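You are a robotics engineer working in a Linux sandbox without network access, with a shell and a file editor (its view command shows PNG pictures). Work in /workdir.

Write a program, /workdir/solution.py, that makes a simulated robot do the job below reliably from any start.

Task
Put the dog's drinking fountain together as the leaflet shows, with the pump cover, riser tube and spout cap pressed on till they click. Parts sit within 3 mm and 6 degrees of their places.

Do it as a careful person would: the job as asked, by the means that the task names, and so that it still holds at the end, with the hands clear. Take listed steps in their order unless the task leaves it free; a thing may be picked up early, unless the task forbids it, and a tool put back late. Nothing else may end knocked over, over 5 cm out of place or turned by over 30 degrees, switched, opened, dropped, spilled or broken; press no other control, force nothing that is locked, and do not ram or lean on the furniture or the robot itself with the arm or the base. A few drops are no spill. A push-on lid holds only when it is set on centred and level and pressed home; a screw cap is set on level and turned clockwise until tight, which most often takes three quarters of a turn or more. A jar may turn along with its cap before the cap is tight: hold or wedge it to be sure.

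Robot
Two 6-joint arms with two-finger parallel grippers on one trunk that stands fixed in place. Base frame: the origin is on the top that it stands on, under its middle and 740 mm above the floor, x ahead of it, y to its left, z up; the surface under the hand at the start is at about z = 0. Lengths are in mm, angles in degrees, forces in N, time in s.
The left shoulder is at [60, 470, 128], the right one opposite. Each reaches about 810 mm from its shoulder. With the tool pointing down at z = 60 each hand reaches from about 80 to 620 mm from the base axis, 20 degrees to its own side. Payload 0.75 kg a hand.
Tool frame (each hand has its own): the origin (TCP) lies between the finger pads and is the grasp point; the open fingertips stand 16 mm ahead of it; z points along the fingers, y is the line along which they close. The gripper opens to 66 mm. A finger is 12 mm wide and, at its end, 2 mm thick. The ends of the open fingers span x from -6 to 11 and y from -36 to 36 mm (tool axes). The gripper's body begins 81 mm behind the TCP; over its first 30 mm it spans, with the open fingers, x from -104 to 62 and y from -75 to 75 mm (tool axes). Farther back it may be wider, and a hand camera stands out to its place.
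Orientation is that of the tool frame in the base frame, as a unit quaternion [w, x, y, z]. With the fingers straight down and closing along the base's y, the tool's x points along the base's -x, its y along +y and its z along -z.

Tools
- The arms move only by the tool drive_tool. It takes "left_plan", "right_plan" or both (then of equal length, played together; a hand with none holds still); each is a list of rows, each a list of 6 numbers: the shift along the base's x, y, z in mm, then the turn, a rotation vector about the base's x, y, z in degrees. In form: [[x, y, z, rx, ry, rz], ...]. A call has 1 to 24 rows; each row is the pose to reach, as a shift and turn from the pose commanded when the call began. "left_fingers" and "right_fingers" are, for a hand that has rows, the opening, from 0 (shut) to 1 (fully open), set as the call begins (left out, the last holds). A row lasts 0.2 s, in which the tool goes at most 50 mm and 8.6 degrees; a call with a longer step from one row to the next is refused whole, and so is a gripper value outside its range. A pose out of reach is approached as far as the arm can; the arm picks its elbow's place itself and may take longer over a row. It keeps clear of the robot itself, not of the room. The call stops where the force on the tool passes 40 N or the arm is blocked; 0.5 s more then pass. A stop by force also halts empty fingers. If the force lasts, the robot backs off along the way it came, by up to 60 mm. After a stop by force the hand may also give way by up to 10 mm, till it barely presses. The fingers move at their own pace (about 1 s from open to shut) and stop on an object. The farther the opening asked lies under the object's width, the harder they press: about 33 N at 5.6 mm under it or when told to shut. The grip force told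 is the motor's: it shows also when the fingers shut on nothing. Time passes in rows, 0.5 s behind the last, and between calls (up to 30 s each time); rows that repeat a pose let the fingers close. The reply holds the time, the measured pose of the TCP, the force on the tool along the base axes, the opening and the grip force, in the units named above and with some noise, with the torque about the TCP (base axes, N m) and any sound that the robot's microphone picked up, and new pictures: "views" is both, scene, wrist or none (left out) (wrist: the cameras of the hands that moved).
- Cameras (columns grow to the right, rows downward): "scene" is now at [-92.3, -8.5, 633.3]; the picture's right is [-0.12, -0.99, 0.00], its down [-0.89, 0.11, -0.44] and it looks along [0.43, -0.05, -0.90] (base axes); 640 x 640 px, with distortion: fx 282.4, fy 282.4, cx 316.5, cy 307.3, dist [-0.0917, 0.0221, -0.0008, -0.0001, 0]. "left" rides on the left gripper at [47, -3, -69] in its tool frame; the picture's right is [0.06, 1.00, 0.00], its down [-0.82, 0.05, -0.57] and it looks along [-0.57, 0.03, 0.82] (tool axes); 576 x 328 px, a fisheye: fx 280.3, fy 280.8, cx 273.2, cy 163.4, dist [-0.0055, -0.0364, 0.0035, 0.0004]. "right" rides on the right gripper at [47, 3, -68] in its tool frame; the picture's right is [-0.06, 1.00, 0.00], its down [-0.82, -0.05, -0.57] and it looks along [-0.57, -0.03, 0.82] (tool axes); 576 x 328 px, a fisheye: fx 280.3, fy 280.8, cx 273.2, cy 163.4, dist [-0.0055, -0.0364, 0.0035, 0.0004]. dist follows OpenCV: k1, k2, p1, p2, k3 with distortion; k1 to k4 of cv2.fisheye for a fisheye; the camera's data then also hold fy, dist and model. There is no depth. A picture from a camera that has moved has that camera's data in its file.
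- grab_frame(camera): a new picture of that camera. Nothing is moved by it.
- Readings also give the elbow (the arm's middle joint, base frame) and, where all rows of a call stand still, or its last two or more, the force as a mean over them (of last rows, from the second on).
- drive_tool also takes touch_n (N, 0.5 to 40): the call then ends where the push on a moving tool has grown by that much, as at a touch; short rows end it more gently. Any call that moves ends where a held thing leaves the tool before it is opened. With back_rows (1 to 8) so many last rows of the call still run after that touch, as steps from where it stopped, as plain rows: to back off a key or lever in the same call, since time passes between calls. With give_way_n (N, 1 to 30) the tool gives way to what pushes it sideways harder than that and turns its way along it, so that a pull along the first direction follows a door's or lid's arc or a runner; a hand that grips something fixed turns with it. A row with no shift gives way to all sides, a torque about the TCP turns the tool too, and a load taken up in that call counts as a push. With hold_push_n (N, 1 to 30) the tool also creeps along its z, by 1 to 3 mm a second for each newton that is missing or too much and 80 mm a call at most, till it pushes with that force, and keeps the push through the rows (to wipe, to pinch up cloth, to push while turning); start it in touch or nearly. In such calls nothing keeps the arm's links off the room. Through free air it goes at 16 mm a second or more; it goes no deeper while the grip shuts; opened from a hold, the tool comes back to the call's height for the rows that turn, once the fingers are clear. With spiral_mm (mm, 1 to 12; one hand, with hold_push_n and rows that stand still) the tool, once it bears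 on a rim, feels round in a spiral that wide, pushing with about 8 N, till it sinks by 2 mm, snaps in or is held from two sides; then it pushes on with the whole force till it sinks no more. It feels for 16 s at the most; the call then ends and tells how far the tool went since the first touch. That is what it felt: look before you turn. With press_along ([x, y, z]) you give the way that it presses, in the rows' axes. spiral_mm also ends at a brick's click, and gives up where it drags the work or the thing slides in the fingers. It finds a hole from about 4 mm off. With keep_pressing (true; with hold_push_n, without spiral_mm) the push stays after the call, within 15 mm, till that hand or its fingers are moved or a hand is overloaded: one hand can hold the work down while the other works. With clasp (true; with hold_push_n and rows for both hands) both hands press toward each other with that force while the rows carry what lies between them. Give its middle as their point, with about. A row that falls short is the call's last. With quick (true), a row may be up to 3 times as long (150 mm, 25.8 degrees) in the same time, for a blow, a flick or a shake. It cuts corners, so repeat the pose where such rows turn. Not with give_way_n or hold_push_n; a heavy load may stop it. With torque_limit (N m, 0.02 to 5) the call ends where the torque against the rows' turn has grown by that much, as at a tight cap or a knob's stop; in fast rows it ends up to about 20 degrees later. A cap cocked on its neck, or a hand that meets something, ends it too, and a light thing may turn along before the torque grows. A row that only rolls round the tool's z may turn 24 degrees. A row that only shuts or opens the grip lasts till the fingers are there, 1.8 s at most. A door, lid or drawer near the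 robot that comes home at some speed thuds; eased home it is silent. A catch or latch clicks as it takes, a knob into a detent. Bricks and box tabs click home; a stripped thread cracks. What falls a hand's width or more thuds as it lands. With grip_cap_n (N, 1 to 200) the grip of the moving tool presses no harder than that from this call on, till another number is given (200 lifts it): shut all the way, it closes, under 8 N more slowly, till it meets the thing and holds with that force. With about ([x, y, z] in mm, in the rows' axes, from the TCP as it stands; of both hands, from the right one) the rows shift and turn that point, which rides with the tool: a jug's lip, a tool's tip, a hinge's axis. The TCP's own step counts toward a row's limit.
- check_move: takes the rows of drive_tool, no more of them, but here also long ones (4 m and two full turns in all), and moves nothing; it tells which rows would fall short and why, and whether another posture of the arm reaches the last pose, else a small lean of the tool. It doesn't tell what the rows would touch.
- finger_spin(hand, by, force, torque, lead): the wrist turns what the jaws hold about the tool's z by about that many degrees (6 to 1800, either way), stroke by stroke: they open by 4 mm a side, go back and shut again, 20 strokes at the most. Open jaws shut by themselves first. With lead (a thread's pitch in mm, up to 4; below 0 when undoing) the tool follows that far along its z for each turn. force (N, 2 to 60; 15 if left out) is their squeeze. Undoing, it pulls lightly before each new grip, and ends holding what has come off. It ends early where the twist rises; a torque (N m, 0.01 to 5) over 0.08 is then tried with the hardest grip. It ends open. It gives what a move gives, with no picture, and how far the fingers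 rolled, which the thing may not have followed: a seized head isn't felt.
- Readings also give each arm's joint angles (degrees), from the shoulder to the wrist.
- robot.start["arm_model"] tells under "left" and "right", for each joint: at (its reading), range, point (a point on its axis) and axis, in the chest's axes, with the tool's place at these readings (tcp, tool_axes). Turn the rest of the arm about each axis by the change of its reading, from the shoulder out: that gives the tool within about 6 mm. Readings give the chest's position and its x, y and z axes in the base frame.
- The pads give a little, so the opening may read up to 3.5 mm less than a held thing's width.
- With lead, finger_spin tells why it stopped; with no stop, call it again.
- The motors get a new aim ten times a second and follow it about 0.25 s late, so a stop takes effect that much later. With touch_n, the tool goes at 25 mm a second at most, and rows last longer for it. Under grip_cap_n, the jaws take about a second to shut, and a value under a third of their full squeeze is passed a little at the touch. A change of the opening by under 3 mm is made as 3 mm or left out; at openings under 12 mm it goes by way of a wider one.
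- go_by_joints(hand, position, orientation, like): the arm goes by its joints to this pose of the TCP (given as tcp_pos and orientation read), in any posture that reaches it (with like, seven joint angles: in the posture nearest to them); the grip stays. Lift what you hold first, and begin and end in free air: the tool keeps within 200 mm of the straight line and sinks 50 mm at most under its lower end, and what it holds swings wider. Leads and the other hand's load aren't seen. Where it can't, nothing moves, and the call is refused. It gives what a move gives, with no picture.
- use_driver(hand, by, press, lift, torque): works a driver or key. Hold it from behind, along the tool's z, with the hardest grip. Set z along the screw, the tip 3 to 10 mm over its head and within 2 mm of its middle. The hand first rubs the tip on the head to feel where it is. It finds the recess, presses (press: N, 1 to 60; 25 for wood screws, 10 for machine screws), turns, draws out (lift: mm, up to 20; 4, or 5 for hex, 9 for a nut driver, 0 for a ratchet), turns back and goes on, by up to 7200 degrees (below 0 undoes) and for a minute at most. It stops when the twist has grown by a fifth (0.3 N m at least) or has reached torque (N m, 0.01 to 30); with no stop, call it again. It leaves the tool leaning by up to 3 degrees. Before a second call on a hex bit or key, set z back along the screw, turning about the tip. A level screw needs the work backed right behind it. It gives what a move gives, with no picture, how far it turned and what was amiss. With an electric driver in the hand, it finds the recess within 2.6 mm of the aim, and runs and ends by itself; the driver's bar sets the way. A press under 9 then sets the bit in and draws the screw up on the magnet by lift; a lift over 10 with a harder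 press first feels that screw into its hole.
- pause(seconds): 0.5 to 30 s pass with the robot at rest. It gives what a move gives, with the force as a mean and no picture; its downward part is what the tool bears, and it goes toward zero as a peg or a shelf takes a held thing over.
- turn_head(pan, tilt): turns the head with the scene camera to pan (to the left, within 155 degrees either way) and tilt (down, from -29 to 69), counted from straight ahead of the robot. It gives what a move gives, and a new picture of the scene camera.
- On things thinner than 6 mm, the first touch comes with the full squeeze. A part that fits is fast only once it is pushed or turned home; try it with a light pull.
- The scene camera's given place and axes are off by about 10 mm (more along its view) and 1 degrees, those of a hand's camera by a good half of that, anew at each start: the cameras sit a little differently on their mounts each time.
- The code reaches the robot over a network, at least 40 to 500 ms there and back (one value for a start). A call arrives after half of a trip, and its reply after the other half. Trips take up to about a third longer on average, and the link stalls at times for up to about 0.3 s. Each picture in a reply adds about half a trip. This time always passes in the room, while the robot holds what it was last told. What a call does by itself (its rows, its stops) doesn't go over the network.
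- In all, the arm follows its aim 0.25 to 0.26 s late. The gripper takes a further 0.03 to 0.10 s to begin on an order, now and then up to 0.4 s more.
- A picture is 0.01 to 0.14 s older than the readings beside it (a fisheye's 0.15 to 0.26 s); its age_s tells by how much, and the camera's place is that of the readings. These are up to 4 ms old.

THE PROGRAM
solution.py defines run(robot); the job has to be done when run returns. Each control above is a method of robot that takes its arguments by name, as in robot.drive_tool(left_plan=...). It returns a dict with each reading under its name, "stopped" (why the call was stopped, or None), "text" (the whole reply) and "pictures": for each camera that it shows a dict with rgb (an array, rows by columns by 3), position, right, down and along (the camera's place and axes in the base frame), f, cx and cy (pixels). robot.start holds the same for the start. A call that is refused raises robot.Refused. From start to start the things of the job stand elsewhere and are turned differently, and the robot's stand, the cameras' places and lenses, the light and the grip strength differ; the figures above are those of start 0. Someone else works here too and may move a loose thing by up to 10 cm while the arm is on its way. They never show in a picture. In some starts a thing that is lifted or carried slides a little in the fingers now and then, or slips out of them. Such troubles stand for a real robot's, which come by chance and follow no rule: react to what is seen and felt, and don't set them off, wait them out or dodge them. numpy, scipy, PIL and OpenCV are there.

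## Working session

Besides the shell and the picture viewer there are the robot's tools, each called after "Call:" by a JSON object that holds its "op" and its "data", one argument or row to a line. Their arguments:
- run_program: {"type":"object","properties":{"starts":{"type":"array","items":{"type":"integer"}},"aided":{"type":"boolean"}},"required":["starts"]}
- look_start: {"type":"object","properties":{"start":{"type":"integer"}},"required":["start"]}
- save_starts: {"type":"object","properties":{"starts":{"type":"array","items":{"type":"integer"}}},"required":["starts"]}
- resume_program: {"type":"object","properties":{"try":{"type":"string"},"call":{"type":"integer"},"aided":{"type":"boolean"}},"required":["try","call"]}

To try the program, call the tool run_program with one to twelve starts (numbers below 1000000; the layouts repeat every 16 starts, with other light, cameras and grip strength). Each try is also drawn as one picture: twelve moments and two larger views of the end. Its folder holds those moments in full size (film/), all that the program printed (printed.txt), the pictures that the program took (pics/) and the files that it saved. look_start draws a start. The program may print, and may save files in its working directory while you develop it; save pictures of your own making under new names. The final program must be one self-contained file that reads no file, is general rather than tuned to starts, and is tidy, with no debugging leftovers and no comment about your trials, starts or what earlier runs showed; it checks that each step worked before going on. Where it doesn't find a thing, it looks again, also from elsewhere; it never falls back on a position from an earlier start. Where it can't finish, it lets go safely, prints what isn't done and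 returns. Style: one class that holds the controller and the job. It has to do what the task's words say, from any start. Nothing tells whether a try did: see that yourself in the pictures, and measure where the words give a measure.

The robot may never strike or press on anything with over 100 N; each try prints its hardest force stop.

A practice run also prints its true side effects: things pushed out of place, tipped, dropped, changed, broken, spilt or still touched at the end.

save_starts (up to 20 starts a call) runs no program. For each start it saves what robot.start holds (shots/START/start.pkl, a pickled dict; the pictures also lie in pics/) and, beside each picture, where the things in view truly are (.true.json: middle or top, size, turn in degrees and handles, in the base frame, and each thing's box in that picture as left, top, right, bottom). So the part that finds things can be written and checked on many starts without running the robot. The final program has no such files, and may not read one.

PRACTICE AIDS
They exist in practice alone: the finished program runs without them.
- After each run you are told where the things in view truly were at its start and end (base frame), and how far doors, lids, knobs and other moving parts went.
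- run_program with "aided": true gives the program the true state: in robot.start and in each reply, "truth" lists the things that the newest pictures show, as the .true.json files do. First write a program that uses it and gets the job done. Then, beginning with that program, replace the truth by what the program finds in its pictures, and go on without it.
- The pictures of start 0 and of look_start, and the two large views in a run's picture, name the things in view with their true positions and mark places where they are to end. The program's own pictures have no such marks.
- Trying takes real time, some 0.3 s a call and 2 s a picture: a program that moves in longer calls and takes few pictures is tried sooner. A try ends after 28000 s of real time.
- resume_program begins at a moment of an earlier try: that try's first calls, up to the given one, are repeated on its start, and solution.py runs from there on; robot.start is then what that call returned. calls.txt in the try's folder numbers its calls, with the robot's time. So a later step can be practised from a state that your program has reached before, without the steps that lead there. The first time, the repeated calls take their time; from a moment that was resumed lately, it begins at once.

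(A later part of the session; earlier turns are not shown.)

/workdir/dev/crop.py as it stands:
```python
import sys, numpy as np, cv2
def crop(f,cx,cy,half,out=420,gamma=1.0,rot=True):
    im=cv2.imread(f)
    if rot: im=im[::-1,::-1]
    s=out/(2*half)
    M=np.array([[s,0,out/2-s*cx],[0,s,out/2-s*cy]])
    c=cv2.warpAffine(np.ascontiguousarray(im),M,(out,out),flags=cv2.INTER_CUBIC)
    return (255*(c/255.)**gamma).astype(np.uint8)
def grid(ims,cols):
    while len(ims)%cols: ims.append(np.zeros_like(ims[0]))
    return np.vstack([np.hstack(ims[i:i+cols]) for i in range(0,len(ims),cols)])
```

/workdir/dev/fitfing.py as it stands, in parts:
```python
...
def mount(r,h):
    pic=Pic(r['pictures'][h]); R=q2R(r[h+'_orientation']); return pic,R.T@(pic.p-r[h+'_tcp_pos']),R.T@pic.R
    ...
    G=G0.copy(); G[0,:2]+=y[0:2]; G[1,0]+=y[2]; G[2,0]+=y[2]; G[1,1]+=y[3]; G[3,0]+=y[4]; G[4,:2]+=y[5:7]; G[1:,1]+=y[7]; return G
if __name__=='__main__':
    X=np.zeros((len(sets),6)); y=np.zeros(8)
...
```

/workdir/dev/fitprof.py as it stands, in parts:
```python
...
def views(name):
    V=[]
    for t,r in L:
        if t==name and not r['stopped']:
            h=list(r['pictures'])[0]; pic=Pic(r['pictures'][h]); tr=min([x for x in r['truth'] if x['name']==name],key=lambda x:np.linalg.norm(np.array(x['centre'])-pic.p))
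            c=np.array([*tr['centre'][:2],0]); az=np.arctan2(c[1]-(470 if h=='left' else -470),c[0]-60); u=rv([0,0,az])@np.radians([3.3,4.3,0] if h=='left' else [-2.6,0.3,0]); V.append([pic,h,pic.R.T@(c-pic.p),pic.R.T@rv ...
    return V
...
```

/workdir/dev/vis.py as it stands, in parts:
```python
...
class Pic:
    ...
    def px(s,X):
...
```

View /workdir/pics/a.png

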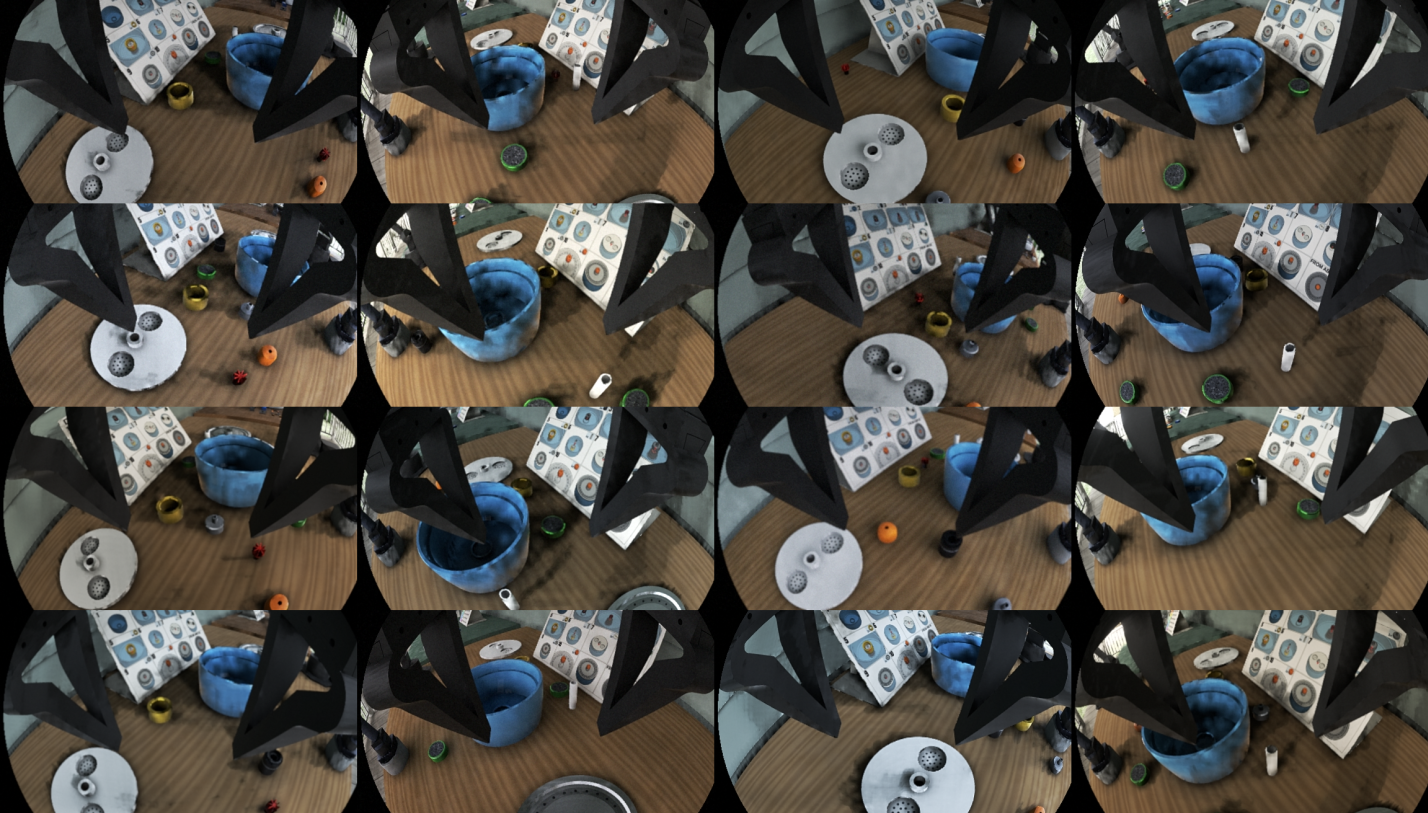

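```bash
cd /workdir; python3 - <<'E'
import pickle,glob,numpy as np,cv2,sys
sys.path.insert(0,'dev'); from crop import grid
L=pickle.load(open('runs/004_start8/log.pkl','rb'))
d=[r for t,r in L if r.get('pictures')][0]['pictures']; d=list(d.values())[0]; print({k:v for k,v in d.items() if k!='rgb'})
from fitprof import *
I=[]
for name in ('pump impeller','fountain pump','filter tray'):
    V=views(name)
    for v in V[:4]:
        pic,h,c,A,r=v; m=pic.px(c+A[:,2]*16); half=(24 if 'imp' in name else 36 if 'pump' in name else 105)/np.linalg.norm(c)*280+(22 if 'tray' not in name else 0); s=170/half; off=m-half
        im=cv2.warpAffine(pic.rgb[...,::-1].copy(),np.array([[s,0,-off[0]*s],[0,s,-off[1]*s]]),(340,340),flags=cv2.INTER_CUBIC)
        I.append((255*(im/255.)**.6).astype(np.uint8)[::-1,::-1])
    print(name,len(V))
cv2.imwrite('pics/a.png',grid(I,4))
E
```

```text
{'position': array([484. , 325.5, 116.6]), 'right': array([ 0.2591,  0.9658, -0.0088]), 'down': array([ 0.7915, -0.2072,  0.5749]), 'along': array([ 0.5534, -0.156 , -0.8182]), 'f': 280.3, 'cx': 273.2, 'cy': 163.4, 'fy': 280.8, 'dist': array([-0.0055, -0.0364,  0.0035,  0.0004]), 'model': 'fisheye', 'age_s': 0.184}
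pump impeller 5
fountain pump 5
filter tray 5
```

View /workdir/pics/a.png

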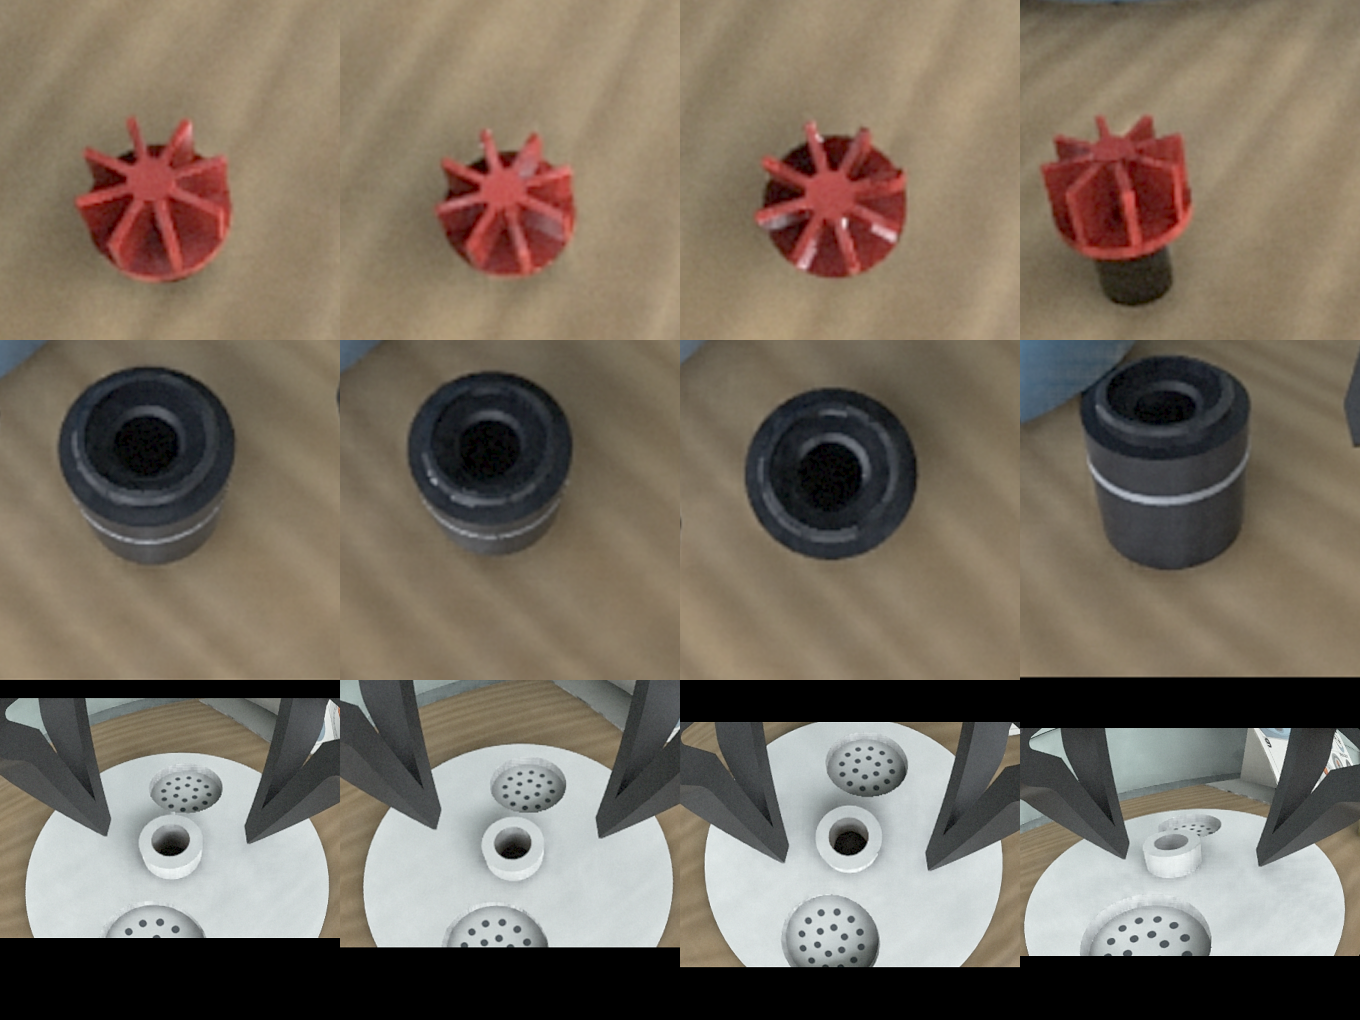

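```bash
mkdir -p /workdir/src; cd /workdir/src; cat > a_kit.py <<'E'
"""Put the dog's drinking fountain together with two arms and their cameras.

Every part is a solid of revolution, so it is found by its colour and measured by
fitting its outline to the edges in a picture.  The same measurements calibrate the
arms, whose readings are off by millimetres and degrees.  Lengths are in mm, angles in
degrees.  A pose is a pair (position, rotation matrix); a part's origin is the middle
of its foot.
"""
from types import SimpleNamespace

import cv2
import numpy as np
from scipy.spatial.transform import Rotation

# ---------------------------------------------------------------------------- the kit


def kind(name, colour, profile, creases):
    """A kind of part: its (radius, height) profile and the corners that show as edges."""
    profile = np.array(profile, float)
    return SimpleNamespace(name=name, colour=colour, profile=profile, creases=creases,
                           radius=profile[:, 0].max(), height=profile[:, 1].max())


BASIN = kind("basin", "blue",
             [(0, 0), (98, 0), (106, 104), (100.7, 104), (99.3, 74.7), (92.2, 74.7), (83.8, 5.7),
              (24.9, 5.7), (24.9, 14.5), (21.9, 14.5), (20.8, 11), (20.8, 5.7), (0, 5.7)],
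             [2, 3, 4, 5, 6, 8, 9])
PUMP = kind("pump", "black",
            [(0, 0), (20, 0), (20, 27), (20, 29), (20, 40), (16.2, 40), (16.2, 43), (15.2, 44),
             (13.6, 44), (13.6, 40), (9, 40), (7.5, 38.5), (7.5, 20), (0, 20)],
            [1, 2, 3, 4, 6, 8, 10, 11])
IMPELLER = kind("impeller", "red",
                [(0, 0), (7, 0), (7, 18), (12, 18), (11.5, 32), (0, 32)], [1, 3, 4])
COVER = kind("pump cover", "grey",
             [(16.3, 0), (20, 0), (20, 15.7), (18, 18.3), (6, 18.3), (6, 31), (5.3, 32), (3.7, 32),
              (3.7, 15), (16.3, 15)],
             [1, 2, 3, 4, 6, 7])
FOAM = kind("foam sleeve", "yellow", [(21, 0), (29, 0), (29, 30), (22, 30), (21, 28)], [0, 1, 2, 3])
RISER = kind("riser tube", "white", [(6, 0), (9, 0), (9, 72), (7.5, 74), (6, 74)], [1, 2, 4])
TRAY = kind("filter tray", "white",
            [(9.5, 0), (97, 0), (97, 11), (16, 11), (16, 24), (9.5, 24)], [1, 2, 4, 5])
FILTER = kind("carbon filter", "green",
              [(0, 0), (26, 0), (26, 15.7), (24.5, 18), (21.9, 18), (0, 18)], [1, 2, 4])
LID = kind("steel lid", "grey",
           [(9.4, 0), (99, 0), (99, 3), (106, 3), (106, 6), (94, 6), (88, 3), (82, 3), (70, 3),
            (20, 5), (20, 17), (17, 20), (9.4, 20)],
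           [3, 4, 5, 6, 7, 8, 9, 10, 11, 12])
CAP = kind("spout cap", "orange",
           [(9.2, 0), (19, 0), (19, 16), (16, 22.7), (3.7, 26), (3.7, 20), (9.2, 20)], [1, 2, 3, 4])

E
cat > b_kin.py <<'E'
# ------------------------------------------------------------------- poses and the arms

HANDS = ("left", "right")
SHOULDER = {"left": np.array([60.0, 470.0, 128.0]), "right": np.array([60.0, -470.0, 128.0])}
UPPER_ARM, FOREARM, HAND, ELBOW_KINK = 305.9, 300.0, 200.0, 11.3
UP = np.array([0.0, 0.0, 1.0])
# Spread of an arm's errors: joint zeros, sag under gravity, base shift and lean, tool offset.
ARM_SPREAD = np.array([2.5] * 6 + [1.0] * 3 + [8.0] * 3 + [0.5] * 2 + [1.5] * 3 + [0.5] * 3)
HEAD_SPREAD = np.array([1e-3] * 14 + [10.0, 10.0, 20.0] + [1.2] * 3)


def turn(vector):
    """The matrix of a rotation vector."""
    return Rotation.from_rotvec(vector, degrees=True).as_matrix()


def turn_between(start, end):
    """The rotation vector that takes one orientation to another."""
    return Rotation.from_matrix(end @ start.T).as_rotvec(degrees=True)


def spin(axis, angles):
    """Rotation matrices about the x (0), y (1) or z (2) axis."""
    angles = np.radians(angles)
    i, j = (axis + 1) % 3, (axis + 2) % 3
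    out = np.zeros(np.shape(angles) + (3, 3))
    out[..., axis, axis] = 1
    out[..., i, i] = out[..., j, j] = np.cos(angles)
    out[..., j, i] = np.sin(angles)
    out[..., i, j] = -np.sin(angles)
    return out


def unit(vectors):
    return vectors / (np.linalg.norm(vectors, axis=-1, keepdims=True) + 1e-12)


def compose(outer, inner):
    return outer[0] + outer[1] @ inner[0], outer[1] @ inner[1]


def relative(frame, pose):
    return frame[1].T @ (pose[0] - frame[0]), frame[1].T @ pose[1]


def upright(position):
    return np.array(position, float), np.eye(3)


def lean(pose):
    """The angle between a pose's z axis and the vertical."""
    return np.degrees(np.arccos(np.clip(pose[1][2, 2], -1, 1)))


def facing(yaw, tilt):
    """Fingers down, the camera looking towards yaw, the fingertips leaning that way by tilt."""
    return spin(2, yaw) @ spin(1, -tilt) @ np.diag([-1.0, 1.0, -1.0])


def bearing(hand, position):
    offset = position[:2] - SHOULDER[hand][:2]
    return np.degrees(np.arctan2(offset[1], offset[0]))


def joints_for(hand, pose):
    """The joint angles that give a tool pose, with the arm stretched if it is too far."""
    position, rotation = pose
    wrist = position - HAND * rotation[:, 2] - SHOULDER[hand]
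    cosine = (wrist @ wrist - UPPER_ARM ** 2 - FOREARM ** 2) / (2 * UPPER_ARM * FOREARM)
    bend = np.arccos(np.clip(cosine, -1, 1))
    rise = (np.arctan2(wrist[2], np.hypot(wrist[0], wrist[1]))
            + np.arctan2(FOREARM * np.sin(bend), UPPER_ARM + FOREARM * np.cos(bend)))
    waist, bend, rise = np.degrees([np.arctan2(wrist[1], wrist[0]), bend, rise])
    rest = (spin(2, waist) @ spin(1, bend - rise)).T @ (rotation[:, ::-1] * [1, 1, -1])
    wrist_angles = np.degrees([np.arctan2(rest[1, 0], -rest[2, 0]),
                               np.arccos(np.clip(rest[0, 0], -1, 1)),
                               np.arctan2(rest[0, 1], rest[0, 2])])
    return np.r_[waist, 90 - rise - ELBOW_KINK, bend + ELBOW_KINK, wrist_angles]


def tool_pose(hand, joints):
    """The tool poses that joint angles (..., 6) give."""
    frame = spin(2, joints[..., 0]) @ spin(1, joints[..., 1] + ELBOW_KINK - 90)
    position = SHOULDER[hand] + UPPER_ARM * frame[..., 0]
    frame = frame @ spin(1, joints[..., 2] - ELBOW_KINK)
    position = position + FOREARM * frame[..., 0]
    frame = frame @ spin(0, joints[..., 3]) @ spin(1, joints[..., 4]) @ spin(0, joints[..., 5])
    return position + HAND * frame[..., 0], frame[..., ::-1] * [-1, 1, 1]


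def true_tool_pose(hand, joints, errors):
    """Where the fingers truly are at these joint readings, given the arm's errors."""
    upper = joints[..., 1] + ELBOW_KINK - 90
    fore = joints[..., 1] + joints[..., 2] - 90
    upper, fore, tool = np.cos(np.radians([upper, fore, fore + joints[..., 4]]))
    joints = joints + errors[:6]
    joints[..., 1] += errors[6] * (0.6 * upper + 0.35 * fore + 0.08 * tool)
    joints[..., 2] += errors[7] * (0.8 * fore + 0.2 * tool)
    joints[..., 4] += errors[8] * tool
    position, rotation = tool_pose(hand, joints)
    foot, stand = SHOULDER[hand] * [1, 1, 0], spin(0, errors[12]) @ spin(1, errors[13])
    return (position - foot) @ stand.T + foot + errors[9:12], stand @ rotation


E
cat > c_vision.py <<'E'
# ----------------------------------------------------------------------------- pictures

# Corners of a shut finger in the tool frame: the near edge's root and tip, the tip's
# inner corners, the far edge's root; then further points of its bulk.
FINGER = np.array([(16.8, 22.1, -30), (7.2, 3.1, 16), (7.2, -0.14, 16), (-2.15, -0.14, 16),
                   (-19.1, 4.6, -30), (-36, 6, -70), (20, 36, -42), (22, 46, -58)])


def project(lens, points):
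    """The pixels of points given in the camera's frame."""
    x, y, z = np.moveaxis(points, -1, 0)
    k = lens["dist"]
    if lens["model"] == "fisheye":
        radius = np.hypot(x, y) + 1e-9
        angle = np.minimum(np.arctan2(radius, z), 1.45)
        a2 = angle * angle
        gain = angle * (1 + a2 * (k[0] + a2 * (k[1] + a2 * (k[2] + a2 * k[3])))) / radius
        x, y = x * gain, y * gain
    else:
        z = np.maximum(z, 0.5 * np.hypot(x, y) + 1e-9)
        x, y = x / z, y / z
        r2 = x * x + y * y
        gain = 1 + r2 * (k[0] + r2 * (k[1] + r2 * k[4]))
        x, y = (x * gain + 2 * k[2] * x * y + k[3] * (r2 + 2 * x * x),
                y * gain + 2 * k[3] * x * y + k[2] * (r2 + 2 * y * y))
    return np.stack([lens["f"] * x + lens["cx"], lens["fy"] * y + lens["cy"]], -1)


def sample(image, pixels):
    """The values of an image at pixels (..., 2); zero outside it."""
    grid = pixels.reshape(-1, pixels.shape[-2], 2).astype(np.float32)
    values = cv2.remap(image, grid, None, cv2.INTER_LINEAR)
    return values.reshape(pixels.shape[:-1] + image.shape[2:])


def tone_of(rgb):
    """A picture smoothed and with its shadows lifted, for finding edges."""
    return cv2.GaussianBlur(16 * np.sqrt(rgb.astype(np.float32) + 4), (0, 0), 0.8)


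def normals_at(lens, points, tangents):
    """The pixels of points on curves, and the curves' normals in the picture."""
    pixels = project(lens, points)
    along = unit(project(lens, points + 0.1 * tangents) - pixels)
    return pixels, along[:, ::-1] * [-1, 1]


def nearest_edges(tone, pixels, normals, reach, rising=False):
    """How far along its normal each pixel's most likely edge lies, and how strong it is."""
    steps = np.arange(-reach - 1, reach + 1.01, 0.5)
    line = pixels[:, None] + normals[:, None] * steps[:, None]
    side = (normals[:, ::-1] * [-1.5, 1.5])[:, None]
    values = sum(sample(tone, line + k * side) for k in (-1, 0, 1)) / 3
    change = values[:, 3:-1] - values[:, 1:-3]
    slope = np.maximum(change.sum(2), 0) / 1.7 if rising else np.linalg.norm(change, axis=2)
    steps = steps[3:-3]
    before, here, after = slope[:, :-2], slope[:, 1:-1], slope[:, 2:]
    peak = (here >= before) & (here > after) & (here > 3)
    merit = peak * np.sqrt(here) * np.exp(-0.5 * (steps / (0.6 * reach)) ** 2)
    best = np.arange(len(pixels)), merit.argmax(1)
    bend = np.minimum(before[best] - 2 * here[best] + after[best], -1e-6)
    offset = steps[best[1]] + np.clip(0.25 * (before[best] - after[best]) / bend, -0.5, 0.5)
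    return offset, here[best] * peak[best]


def finger_edges(opening):
    """Points and tangents of the outline of both fingers, in the tool frame."""
    points, tangents = [], []
    for side in (1, -1):
        corners = (FINGER + [0, opening / 2, 0]) * [1, side, 1]
        for i, shares in ((0, np.linspace(0.1, 0.97, 30)), (2, np.linspace(0.2, 0.8, 8)),
                          (3, np.linspace(0.04, 0.8, 30))):
            edge = corners[i + 1] - corners[i]
            points.append(corners[i] + shares[:, None] * edge)
            tangents.append(np.tile(side * unit(edge), (len(shares), 1)))
    return np.vstack(points), np.vstack(tangents)


def fit_mount(lens, tone, mount, opening):
    """Where a hand's camera sits on the tool, from the outline of the dark fingers."""
    points, tangents = finger_edges(opening)

    def seen_from(change):
        position, rotation = compose(mount, (change[:3], turn(change[3:])))
        return normals_at(lens, (points - position) @ rotation, tangents @ rotation)

    across = np.stack(np.meshgrid(*[np.arange(-12.0, 12.1)] * 2, [0.0]), -1).reshape(-1, 1, 3)
    normals, grey, best = seen_from(np.zeros(6))[1], tone.max(2), (-np.inf, None)
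    for depth in range(-24, 25, 3):
        shifts = across + [0, 0, depth]
        pixels = project(lens, (points - mount[0]) @ mount[1] - shifts)
        contrast = sample(grey, pixels + 4 * normals) - sample(grey, pixels - 4 * normals)
        merit = np.clip(contrast, -40, 40).mean(1)
        if merit.max() > best[0]:
            best = merit.max(), shifts[merit.argmax(), 0]
    change, spread = np.r_[best[1], 0, 0, 0], np.array([4, 4, 8, 0.5, 0.5, 0.5])
    for reach in (8, 6, 4, 3, 2, 2, 2):
        pixels, normals = seen_from(change)
        offset, strength = nearest_edges(tone, pixels, normals, reach, rising=True)
        slopes = np.stack([((seen_from(change + 0.01 * step)[0] - pixels) * normals).sum(1) * 100
                           for step in np.eye(6)], 1)
        weight = 2 * np.minimum(strength / 10, 1) / (1 + (3 * offset / reach) ** 2)
        change = change + np.linalg.solve((slopes.T * weight) @ slopes + np.diag(spread ** -2),
                                          (slopes.T * weight) @ offset - change / spread ** 2)
    return compose(mount, (change[:3], turn(change[3:])))


def open_view(lens, shape, mount, opening):
    """A mask of the pixels that show the room: inside the lens and clear of the fingers."""
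    mask = np.zeros(shape[:2], np.uint8)
    if mount is None:
        mask[4:-4, 4:-4] = 1
        return mask
    cv2.circle(mask, (round(lens["cx"]), round(lens["cy"])), 258, 1, -1)
    for side in (1, -1):
        corners = ((FINGER + [0, opening / 2, 0]) * [1, side, 1] - mount[0]) @ mount[1]
        flat = corners[:, :2] / np.maximum(corners[:, 2:], 5)
        hull = cv2.convexHull(flat.astype(np.float32))[:, 0]
        ring = np.vstack([np.linspace(a, b, 24) for a, b in zip(hull, np.roll(hull, -1, 0))])
        cv2.fillPoly(mask, [project(lens, np.c_[ring, np.ones(len(ring))]).round().astype(int)], 0)
    return cv2.erode(mask, np.ones((7, 7), np.uint8), borderValue=0)


def hidden(profile, points, eye):
    """Which points a solid of revolution hides from an eye; all in the solid's frame."""
    rays = eye - points
    rise = np.where(np.abs(rays[:, 2:]) < 1e-3, 1e-3, rays[:, 2:])
    r0, z0 = profile.T
    dr, dz = (np.roll(profile, -1, 0) - profile).T
    t0, t1 = (z0 - points[:, 2:]) / rise, dz / rise
    x0, y0 = points[:, :1] + t0 * rays[:, :1], points[:, 1:2] + t0 * rays[:, 1:2]
    x1, y1 = t1 * rays[:, :1], t1 * rays[:, 1:2]
    a, b, c = x1 * x1 + y1 * y1 - dr * dr, x0 * x1 + y0 * y1 - r0 * dr, x0 * x0 + y0 * y0 - r0 * r0
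    a = np.where(np.abs(a) < 1e-9, 1e-9, a)
    square = b * b - a * c
    share = (-b + np.sqrt(np.maximum(square, 0)) * [[[1]], [[-1]]]) / a
    t = t0 + share * t1
    clear = 0.6 / np.linalg.norm(rays, axis=1, keepdims=True)
    return ((square > 0) & (share >= 0) & (share <= 1) & (t > clear) & (t < 1)).any((0, 2))


def outline(part, eye):
    """Points and tangents of the creases and silhouettes that an eye sees, in the part's frame."""
    profile, towards = part.profile, np.arctan2(eye[1], eye[0])
    spacing = max(np.linalg.norm(eye) / 110, part.radius / 30)
    points, tangents = [], []
    for radius, height in profile[part.creases]:
        count = max(12, int(2 * np.pi * radius / spacing))
        angles = towards + np.arange(count) * 2 * np.pi / count
        cos, sin = np.cos(angles), np.sin(angles)
        points.append(np.c_[radius * cos, radius * sin, np.full(count, height)])
        tangents.append(np.c_[-sin, cos, np.zeros(count)])
    for start, (dr, dz) in zip(profile, np.roll(profile, -1, 0) - profile):
        if dz < 3.5:
            continue
        cosine = (start[0] - dr / dz * (start[1] - eye[2])) / (np.hypot(eye[0], eye[1]) + 1e-6)
        if abs(cosine) < 0.98:
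            count = max(2, int(dz / spacing))
            radius, height = (start + np.outer((np.arange(count) + 0.5) / count, (dr, dz))).T
            for angle in towards + np.arccos(cosine) * np.array([1, -1]):
                cos, sin = np.cos(angle), np.sin(angle)
                points.append(np.c_[radius * cos, radius * sin, height])
                tangents.append(np.tile(unit(np.array([dr * cos, dr * sin, dz])), (count, 1)))
    points, tangents = np.vstack(points), np.vstack(tangents)
    seen = ~hidden(profile, points, eye)
    return points[seen], tangents[seen]


def in_view(shot, points, screens):
    """Which points (camera frame) a picture shows, past the (part, pose) pairs in screens."""
    seen = sample(shot.open, project(shot.lens, points)) > 0
    for part, (position, rotation) in screens:
        if seen.any():
            seen[seen] = ~hidden(part.profile, (points[seen] - position) @ rotation,
                                 -position @ rotation)
    return seen


def visible_outline(shot, part, pose, screens):
    """The outline that a picture shows (camera frame), and its share of the whole outline."""
    position, rotation = pose
    points, tangents = outline(part, -position @ rotation)
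    points, tangents = points @ rotation.T + position, tangents @ rotation.T
    seen = in_view(shot, points, screens)
    return points[seen], tangents[seen], seen.mean()


def search_outline(shot, part, pose, screens, reach):
    """The pose, shifted across the view by up to reach, at which the outline meets most edges."""
    middle = pose[0] + pose[1][:, 2] * part.height / 2
    distance = np.linalg.norm(middle)
    across = unit(np.cross(middle, [0, 1, 0]))
    axes = np.array([across, np.cross(unit(middle), across), unit(middle)])
    step = max(1.3 * distance / shot.lens["f"], reach / 14)
    steps = np.arange(-round(reach / step), round(reach / step) + 1) * step
    depth_step = step * distance / max(part.radius, part.height / 2)
    depths = np.arange(-int(reach / depth_step), int(reach / depth_step) + 1) * depth_step
    shifts = np.stack(np.meshgrid(steps, steps, depths), -1).reshape(-1, 3) @ axes
    points, tangents, _ = visible_outline(shot, part, pose, screens)
    if len(points) < 12:
        return pose
    pick = slice(None, None, len(points) // 120 + 1)
    points, normals = points[pick], normals_at(shot.lens, points[pick], tangents[pick])[1]
    pixels = project(shot.lens, (points + shifts[:, None]).astype(np.float32))
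    width = max(1.0, 0.7 * step * shot.lens["f"] / distance) * normals
    tone = tone_for(shot, part, pose)
    contrast = np.linalg.norm(sample(tone, pixels + width) - sample(tone, pixels - width), axis=2)
    merit = (np.sqrt(np.minimum(contrast, 60)) * sample(shot.open, pixels)).mean(1)
    merit *= 1 - 0.1 * np.minimum((shifts ** 2).sum(1) / reach ** 2, 2)
    return pose[0] + shifts[merit.argmax()], pose[1]


def tone_for(shot, part, pose):
    return shot.tone


def pose_change(start, end):
    """From one pose of a round part to another: the shift, and the lean about start's x and y."""
    axis = np.einsum("...ij,...i->...j", start[1], end[1][..., 2])
    return np.concatenate([end[0] - start[0], np.degrees(axis[..., 1::-1] * [-1, 1])], -1)


def fit_outline(shot, part, pose, screens, trust, reaches=(5, 4, 3, 2.5, 2, 2)):
    """Fit a part's outline to a picture's edges, from a pose in the camera's frame.

    trust is the inverse covariance (5 x 5) of that pose.  The result holds the fitted pose,
    how well the edges bear it out, and what the edges alone say (offset, root).
    """
    guess, tone = pose, tone_for(shot, part, pose)
    for reach in reaches:
        points, tangents, share = visible_outline(shot, part, pose, screens)
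        if len(points) < 12:
            return None
        pixels, normals = normals_at(shot.lens, points, tangents)
        offset, strength = nearest_edges(tone, pixels, normals, reach)
        moves = [np.broadcast_to(axis, points.shape) for axis in np.eye(3)]
        moves += [np.radians(np.cross(pose[1][:, i], points - pose[0])) for i in (0, 1)]
        slopes = ((project(shot.lens, points + 0.01 * np.array(moves)) - pixels) * normals).sum(2).T * 100
        change, pull = np.zeros(5), trust @ pose_change(pose, guess)
        for scale in (reach / 2, reach / 3, reach / 4):
            miss = offset - slopes @ change
            weight = 2 * np.minimum(strength / 12, 1) ** 2 / (1 + (miss / scale) ** 2)
            normal, push = (slopes.T * weight) @ slopes, (slopes.T * weight) @ offset
            change = np.linalg.solve(normal + trust, push + pull)
        pose = pose[0] + change[:3], pose[1] @ turn([change[3], change[4], 0])
    distance = np.linalg.norm(pose[0])
    pixel, ray = distance / shot.lens["f"], unit(pose[0])
    bias = np.diag([(0.3 * pixel) ** 2] * 3 + [0.15 ** 2 + (15 * pixel / part.radius) ** 2] * 2)
    bias[:3, :3] += np.outer(ray, ray) * (distance * (0.1 + 0.3 * pixel) / part.radius) ** 2
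    normal = normal + 1e-4 * np.eye(5)
    root = np.linalg.inv(np.linalg.cholesky(np.linalg.inv(normal) + bias))
    support = np.mean((np.abs(offset - slopes @ change) < 1) & (strength > 4))
    return SimpleNamespace(pose=pose, support=support, share=share, root=root,
                           offset=np.linalg.solve(normal, push) - change)


E
cat > /workdir/dev/lab.py <<'E'
import sys,glob,pickle,json,time; sys.path.insert(0,'/workdir/dev')
import numpy as np
np.set_printoptions(suppress=True,precision=2,linewidth=200)
from crop import grid
for f in ('a_kit','b_kin','c_vision'): exec(open(f'/workdir/src/{f}.py').read())
KN={'fountain basin':BASIN,'fountain pump':PUMP,'pump impeller':IMPELLER,'pump cover':COVER,'foam sleeve':FOAM,'riser tube':RISER,'filter tray':TRAY,'carbon filter':FILTER,'steel lid':LID,'spout cap':CAP}
def q2R(q): return Rotation.from_quat([q[1],q[2],q[3],q[0]]).as_matrix()
def load(s): return pickle.load(open(glob.glob(f'/workdir/runs/*_start{s}/log.pkl')[0],'rb'))
def truth_of(L):
    T={}
    for t,r in L:
        for x in r.get('truth') or []: T[(x['name'],round(x['centre'][0]),round(x['centre'][1]))]=x
    return [(KN[n],np.array([x['centre'][0],x['centre'][1],0.])) for (n,_,_),x in T.items() if n in KN],[x for x in T.values() if x['name']=='leaflet']
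def given(d):
    U,_,V=np.linalg.svd(np.c_[d['right'],d['down'],d['along']]); return np.array(d['position'],float),U@V
def dots(im,uv,col,s=1,off=(0,0),r=8):
    for u in uv: cv2.circle(im,(int(round((u[0]-off[0]+.5)*s*8-4)),int(round((u[1]-off[1]+.5)*s*8-4))),r,col,-1,cv2.LINE_AA,3)
def bgr(rgb,g=.7): return (255*(rgb[...,::-1]/255.)**g).astype(np.uint8)
E
cat > /workdir/dev/t1.py <<'E'
from lab import *
I=[]
for s in range(16,32):
    L=load(s)
    for h in HANDS:
        R=[r for t,r in L if h in r.get('pictures',{})]; r=R[1]; d=r['pictures'][h]
        tool=(np.array(r[h+'_tcp_pos']),q2R(r[h+'_orientation'])); m0=relative(tool,given(d))
        assert np.allclose(tool_pose(h,joints_for(h,tool))[0],tool[0]) and np.allclose(tool_pose(h,joints_for(h,tool))[1],tool[1])
        tone=np.mean([tone_of(r['pictures'][h]['rgb']) for r in R],0); t0=time.time()
        m=fit_mount(d,tone,m0,r[h+'_opening']); P,T=finger_edges(r[h+'_opening']); uv,N=normals_at(d,(P-m[0])@m[1],T@m[1]); o,g=nearest_edges(tone,uv,N,2,True)
        print(s,h,relative(m0,m)[0],turn_between(m0[1],m[1]),'med',np.median(np.abs(o)).round(2),(np.abs(o)<.6).mean().round(2),round(time.time()-t0,2))
        if len(I)<6:
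            im=bgr(d['rgb'],.5); k=open_view(d,im.shape,m,r[h+'_opening']); im[k==0]=im[k==0]*[1,1,.7]+[0,0,70]; dots(im,uv,(0,255,0)); I.append(im[::-1,::-1])
cv2.imwrite('/workdir/pics/a.png',grid(I[:4],2))
E
cd /workdir/dev; python3 t1.py
```

```text
16 left [ 1.73  2.34 10.52] [ 0.15 -0.34 -0.12] med 0.08 1.0 0.09
16 right [-3.65  0.74  0.21] [-0.43 -0.33  0.65] med 0.08 0.99 0.08
17 left [0.45 3.8  7.21] [-0.12  0.43 -0.15] med 0.1 1.0 0.09
17 right [ -2.61  -2.31 -11.87] [ 0.32 -0.35 -0.07] med 0.08 1.0 0.09
18 left [-2.04  2.9  -0.42] [-0.27 -0.1   0.04] med 0.05 1.0 0.09
18 right [ 0.63 -2.32  3.14] [ 0.04 -0.1  -0.09] med 0.08 1.0 0.09
19 left [-0.56 -0.01 -4.02] [-0.38 -0.02 -0.51] med 0.07 0.99 0.09
19 right [-0.52  4.3   4.8 ] [ 0.8   0.61 -0.11] med 0.08 1.0 0.09
20 left [ 2.35  0.5  -1.73] [-0.2  -0.59 -0.4 ] med 0.07 1.0 0.09
20 right [ 0.23 -1.82 -0.45] [ 0.33  0.15 -0.11] med 0.11 0.98 0.09
21 left [ 3.75  3.91 -3.44] [-0.23  0.15  0.37] med 0.09 1.0 0.08
21 right [0.41 0.54 3.58] [ 0.49  0.18 -0.22] med 0.09 0.99 0.09
22 left [  7.32   0.22 -12.38] [-0.33 -0.05 -0.27] med 0.12 1.0 0.08
22 right [ 6.72 -4.44 -0.51] [0.01 0.23 0.25] med 0.13 0.99 0.08
23 left [ 4.3  -3.28 -3.02] [ 0.22 -0.18 -0.76] med 0.06 1.0 0.09
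23 right [ 4.56 -3.96 -6.93] [-0.19 -0.44  0.12] med 0.08 1.0 0.09
24 left [ 0.66 -2.03  5.05] [-0.19  0.03 -0.37] med 0.08 1.0 0.09
24 right [ 0.7  -0.03 -0.04] [ 0.29 -0.14 -0.55] med 0.08 0.97 0.09
25 left [ 1.52  2.95 -6.39] [-0.02 -0.78  0.31] med 0.06 1.0 0.08
25 right [ -4.64   1.43 -10.77] [-0.15 -0.74  0.43] med 0.09 0.95 0.09
26 left [-0.99 -0.87 -5.55] [-0.07  0.56 -0.62] med 0.1 1.0 0.09
26 right [ 4.71 -3.27 12.07] [-0.21  0.61  0.02] med 0.07 1.0 0.08
27 left [-4.46 -0.27 -0.45] [-0.34  0.01 -0.16] med 0.07 0.99 0.09
27 right [-0.36 -6.17 10.78] [-0.42 -0.24  0.27] med 0.09 1.0 0.09
28 left [-6.92  8.98 -1.15] [-0.17 -0.74 -0.12] med 0.09 1.0 0.09
28 right [-2.66  0.24 -5.29] [ 0.73 -0.59 -0.31] med 0.05 0.99 0.09
29 left [1.93 4.1  1.86] [-0.15  0.28  0.07] med 0.08 1.0 0.09
29 right [ 1.07  1.02 -5.53] [0.09 0.24 0.31] med 0.04 1.0 0.09
30 left [-3.58 -0.59 -0.23] [-0.01 -0.39 -0.16] med 0.07 1.0 0.09
30 right [ 1.12 -4.77 17.01] [-0.28  0.18  0.22] med 0.1 1.0 0.09
31 left [ 3.41 -1.43 -4.44] [-0.61  0.09  0.1 ] med 0.08 1.0 0.09
31 right [-3.17 -0.91  1.81] [-0.24 -0.31  0.19] med 0.09 0.98 0.1
```

View /workdir/pics/a.png

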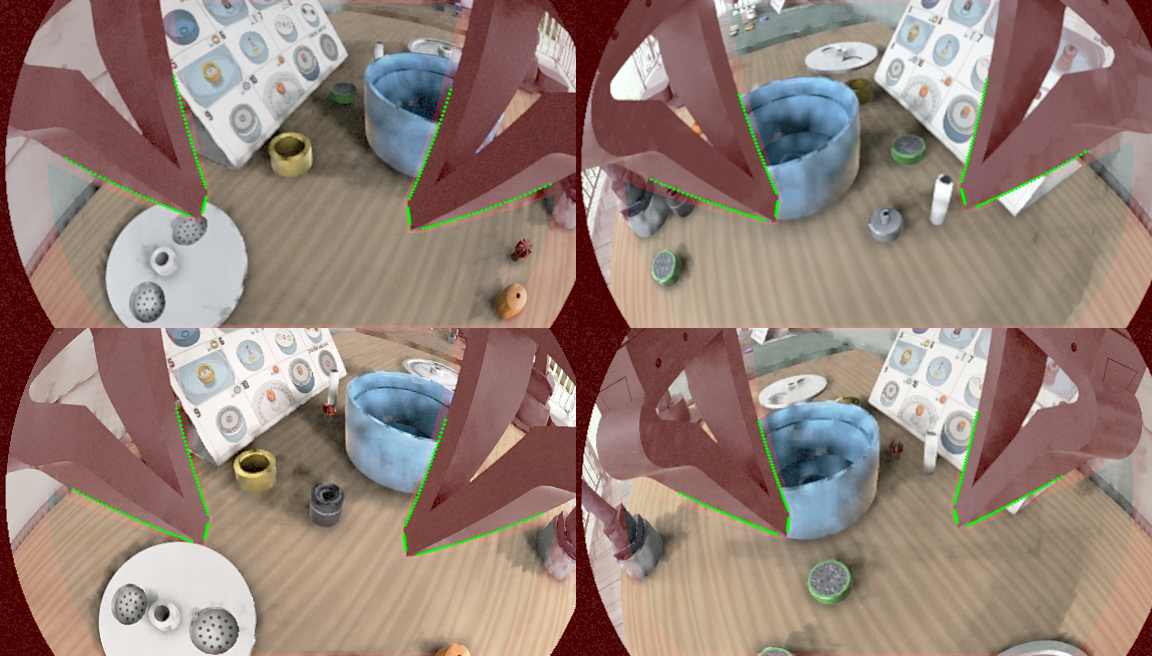

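```bash
cd /workdir/src; python3 - <<'E'
s=open('c_vision.py').read()
s=s.replace('cv2.circle(mask, (round(lens["cx"]), round(lens["cy"])), 258, 1, -1)','cv2.circle(mask, (shape[1] // 2, shape[0] // 2), round(0.475 * shape[1]), 1, -1)')
open('c_vision.py','w').write(s)
E
cat > /workdir/dev/t2.py <<'E'
from lab import *
class M:
    def __init__(s): s.errors={n:np.zeros(20) for n in HANDS+('scene',)}; s.mount={}; s.sightings=[]
    def camera_poses(self,camera,states,errors):
        if camera=='scene': p,R=states[:,:3],states[:,3:].reshape(-1,3,3); m=(np.zeros(3),np.eye(3))
        else: p,R=true_tool_pose(camera,states,errors); m=self.mount[camera]
        off=compose((errors[14:17],turn(errors[17:20])),m)
        return p+R@off[0],R@off[1]
    def eye(s,shot):
        p,R=s.camera_poses(shot.camera,shot.state[None],s.errors[shot.camera]); return p[0],R[0]
    def calibrate(self):
        spots=list({id(x.spot):x.spot for x in self.sightings}.values()); cams=list(self.errors)
        spread=np.concatenate([HEAD_SPREAD if c=='scene' else ARM_SPREAD for c in cams]+[x.spread for x in spots])
        for _ in range(6):
            now=np.concatenate([self.errors[c] for c in cams]+[x.position-x.expected for x in spots])
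            normal,push=np.diag(spread**-2),-now/spread**2
            for k,c in enumerate(cams):
                S=[x for x in self.sightings if x.shot.camera==c]
                if not S: continue
                states=np.array([x.shot.state for x in S]); P=np.array([x.spot.position for x in S]); fit=(np.array([x.fit.pose[0] for x in S]),np.array([x.fit.pose[1] for x in S]))
                root=np.array([x.fit.root for x in S]); off=np.array([x.fit.offset for x in S])
                def miss(ch):
                    p,R=self.camera_poses(c,states,self.errors[c]+ch[:20]); Rt=R.transpose(0,2,1)
                    return np.einsum('nij,nj->ni',root,pose_change(fit,(np.einsum('nij,nj->ni',Rt,P+ch[20:]-p),Rt))-off)
                r=miss(np.zeros(23)); J=np.stack([(miss(1e-3*e)-r)*1e3 for e in np.eye(23)],-1)
                for x,ri,Ji in zip(S,r,J):
                    w=1/(1+ri@ri/(12 if _>1 else 400)); x.miss=ri; first=60+3*[id(t) for t in spots].index(id(x.spot)); i=np.r_[20*k:20*k+20,first:first+3]
                    normal[np.ix_(i,i)]+=w*Ji.T@Ji; push[i]-=w*Ji.T@ri
            d=np.linalg.solve(normal,push)
            for k,c in enumerate(cams): self.errors[c]=self.errors[c]+d[20*k:20*k+20]
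            for x,e in zip(spots,d[60:].reshape(-1,3)): x.position=x.position+e
def shots_of(L,m):
    S=[]
    for t,r in L:
        for c,d in r.get('pictures',{}).items():
            if c=='scene' and t=='start': continue
            sh=SimpleNamespace(camera=c,lens=d,rgb=d['rgb'],tone=tone_of(d['rgb']))
            if c=='scene': g=given(d); sh.state=np.r_[g[0],g[1].ravel()]; sh.opening=0
            else:
                tool=(np.array(r[c+'_tcp_pos']),q2R(r[c+'_orientation'])); sh.state=joints_for(c,tool); sh.opening=r[c+'_opening']; m.mount.setdefault(c,relative(tool,given(d)))
            S.append(sh)
    for h in HANDS:
        A=[x for x in S if x.camera==h]; m.mount[h]=fit_mount(A[0].lens,np.mean([x.tone for x in A],0),m.mount[h],A[-1].opening)
    for x in S: x.open=open_view(x.lens,x.rgb.shape,m.mount.get(x.camera),x.opening)
    return S
def measure(m,sh,th,things,reach,tilt):
    eye=m.eye(sh); pose=relative(eye,upright(th.position)); scr=[(t.part,relative(eye,upright(t.position))) for t in things if t is not th and t.part is BASIN]
    if visible_outline(sh,th.part,pose,scr)[2]<.4: return None
    pose=search_outline(sh,th.part,pose,scr,reach); f=fit_outline(sh,th.part,pose,scr,np.diag(np.array([reach]*3+[tilt]*2,float)**-2),(8,6,5,4,3,2.5,2,2) if reach>20 else (4,3,2.5,2,2))
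    return f and SimpleNamespace(shot=sh,spot=th,fit=f)
def solve(s,verbose=True):
    L=load(s); m=M(); S=shots_of(L,m); T,leaf=truth_of(L)
    things=[SimpleNamespace(part=k,position=p.copy(),expected=p.copy(),spread=np.array([1.5,1.5,.02])) for k,p in T]
    for reach,tilt,sel in ((45,4,(BASIN,TRAY,LID)),(20,2,(BASIN,TRAY,LID)),(8,1,None),(4,.7,None)):
        X=[measure(m,sh,th,things,reach,tilt) for sh in S for th in things if sel is None or any(th.part is k for k in sel)]
        X=[x for x in X if x]; m.sightings=[x for x in X if x.fit.support>.45]; m.calibrate()
    return m,S,things,X,leaf
if __name__=='__main__':
    out={}
    for s in range(16,32):
        t0=time.time(); m,S,things,X,leaf=solve(s); out[s]=(m.errors,m.mount,[(t.part.name,t.position) for t in things],[(x.spot.part.name,x.shot.camera,x.fit.support,x.fit.share,getattr(x,'miss',None),np.linalg.norm(x.fit.pose[0])) for x in X])
        print(s,len(X),len(m.sightings),'chi2 med',np.median([x.miss@x.miss for x in m.sightings]).round(1),'pos err',np.abs([t.position-t.expected for t in things]).max().round(1),'dq',m.errors['left'][:6].round(1),m.errors['right'][:6].round(1),round(time.time()-t0,1))
    pickle.dump(out,open('/tmp/cal.pkl','wb'))
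    A=sum([o[3] for o in out.values()],[])
    for k in KN.values():
        for cam in (0,1):
            a=[x for x in A if x[0]==k.name and (x[1]=='scene')==cam]; print(k.name,cam,len(a),'support',np.percentile([x[2] for x in a],[10,25,50,90]),'chi2',np.percentile([x[4]@x[4] for x in a if x[4] is not None] or [0],[25,50,75,90]))
E
cd /workdir/dev; python3 t2.py
```

```text
16 72 72 chi2 med 1.6 pos err 1.1 dq [-1.2  0.6 -0.2  4.6 -1.9  2.8] [-0.3  0.7 -0.   1.2  0.7 -7.5] 4.3
17 79 79 chi2 med 1.4 pos err 0.8 dq [-0.6 -0.2  0.2  2.   0.8 -1.9] [ 0.1 -0.5 -0.  -0.3  0.4 -1. ] 4.7
18 81 80 chi2 med 1.5 pos err 0.6 dq [ 0.1 -0.   0.3  0.5 -1.8 -0.7] [-0.7  0.7  0.   2.6 -1.7  1.1] 5.0
19 69 69 chi2 med 1.6 pos err 0.9 dq [-0.  -0.3 -0.3 -0.1 -1.8 -1. ] [-0.6  0.4  0.2  2.1  2.3 -1.1] 3.9
20 91 91 chi2 med 2.0 pos err 1.2 dq [ 0.3  0.  -0.4 -0.1  1.7  2.3] [-1.1  0.3 -0.2  3.4  1.2  0.9] 5.2
21 69 69 chi2 med 1.8 pos err 1.5 dq [-1.8  0.9 -0.5  5.9 -0.7 -1. ] [-0.6 -0.1  0.3  1.3  1.  -2.8] 4.4
22 85 85 chi2 med 2.5 pos err 0.7 dq [ 1.5 -0.9  0.  -4.5 -4.4 -2.9] [ 0.6  0.4 -0.3 -1.9  0.3  3.1] 5.2
23 80 80 chi2 med 1.6 pos err 1.1 dq [ 0.7  0.1 -0.2 -2.2 -0.   2.6] [ 0.3  0.6 -0.4 -0.8  2.5  2.5] 5.1
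24 75 75 chi2 med 1.6 pos err 0.9 dq [-1.   0.2 -0.3  3.9 -3.6  8. ] [-0.2  0.   0.4  0.5  1.7 -1. ] 4.2
25 79 79 chi2 med 1.5 pos err 0.9 dq [ 0.4 -0.7  0.6 -0.6 -0.6 -1.9] [ 0.3  0.2 -0.1 -0.9 -1.1 -0.3] 5.0
26 80 80 chi2 med 2.4 pos err 1.7 dq [-0.4  0.4 -0.3  2.2 -0.1 -2.5] [ 0.6  0.5 -0.2 -1.7  1.   0.4] 4.6
27 82 82 chi2 med 2.1 pos err 0.9 dq [-1.2  0.1 -0.2  3.5  0.  -0.7] [-0.3  0.2  0.3  0.5 -0.9 -1.6] 4.0
28 77 77 chi2 med 2.1 pos err 1.3 dq [ 0.4  0.1 -0.6 -0.6 -0.9  1.5] [-1.2 -0.1  0.1  3.9  0.6  1.7] 3.8
29 78 78 chi2 med 1.6 pos err 1.1 dq [ 0.9 -0.4 -0.7 -2.1 -0.7 -3.4] [-0.6  0.2 -0.2  1.6 -0.8  0.1] 4.6
30 69 69 chi2 med 1.6 pos err 0.9 dq [-0.9 -0.  -0.4  3.3 -0.2  2.8] [ 0.5  0.2 -0.6 -1.3 -0.6  2.6] 4.9
31 78 78 chi2 med 1.9 pos err 1.0 dq [ 0.2  0.2 -0.1 -0.2  1.3  5.4] [-0.8  0.2 -0.2  2.4 -1.7  2.1] 4.5
basin 0 145 support [0.7  0.74 0.77 0.83] chi2 [2.71 3.81 5.27 6.92]
basin 1 16 support [0.72 0.72 0.74 0.76] chi2 [1.82 2.3  2.91 3.14]
pump 0 81 support [0.63 0.67 0.74 0.82] chi2 [1.82 2.81 4.01 6.55]
pump 1 16 support [0.65 0.68 0.7  0.75] chi2 [1.03 1.23 2.57 3.95]
impeller 0 81 support [0.53 0.62 0.69 0.82] chi2 [1.74 2.52 4.29 7.65]
impeller 1 14 support [0.64 0.67 0.7  0.77] chi2 [1.2  1.56 4.02 5.27]
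pump cover 0 90 support [0.68 0.72 0.76 0.82] chi2 [0.66 1.16 1.98 3.59]
pump cover 1 15 support [0.76 0.77 0.79 0.86] chi2 [0.57 1.06 1.81 2.13]
foam sleeve 0 95 support [0.72 0.76 0.83 0.89] chi2 [0.75 1.22 2.43 3.58]
foam sleeve 1 15 support [0.76 0.79 0.85 0.95] chi2 [0.2  0.34 0.58 0.78]
riser tube 0 107 support [0.74 0.83 0.87 0.93] chi2 [0.49 0.88 1.68 2.68]
riser tube 1 16 support [0.76 0.77 0.84 0.88] chi2 [0.32 0.5  0.91 1.58]
filter tray 0 151 support [0.78 0.81 0.86 0.95] chi2 [1.04 1.6  2.43 3.76]
filter tray 1 16 support [0.76 0.78 0.82 0.85] chi2 [0.28 0.5  0.73 1.05]
carbon filter 0 184 support [0.8  0.85 0.89 0.96] chi2 [1.3  2.42 3.88 5.49]
carbon filter 1 27 support [0.78 0.8  0.86 0.93] chi2 [0.72 1.49 1.96 2.7 ]
steel lid 0 63 support [0.72 0.77 0.8  0.86] chi2 [1.35 2.24 4.99 9.32]
steel lid 1 16 support [0.8  0.82 0.83 0.85] chi2 [0.5  0.61 0.89 1.52]
spout cap 0 80 support [0.73 0.77 0.82 0.88] chi2 [0.69 1.14 1.6  2.76]
spout cap 1 16 support [0.78 0.82 0.85 0.89] chi2 [0.25 0.55 0.91 1.15]
```

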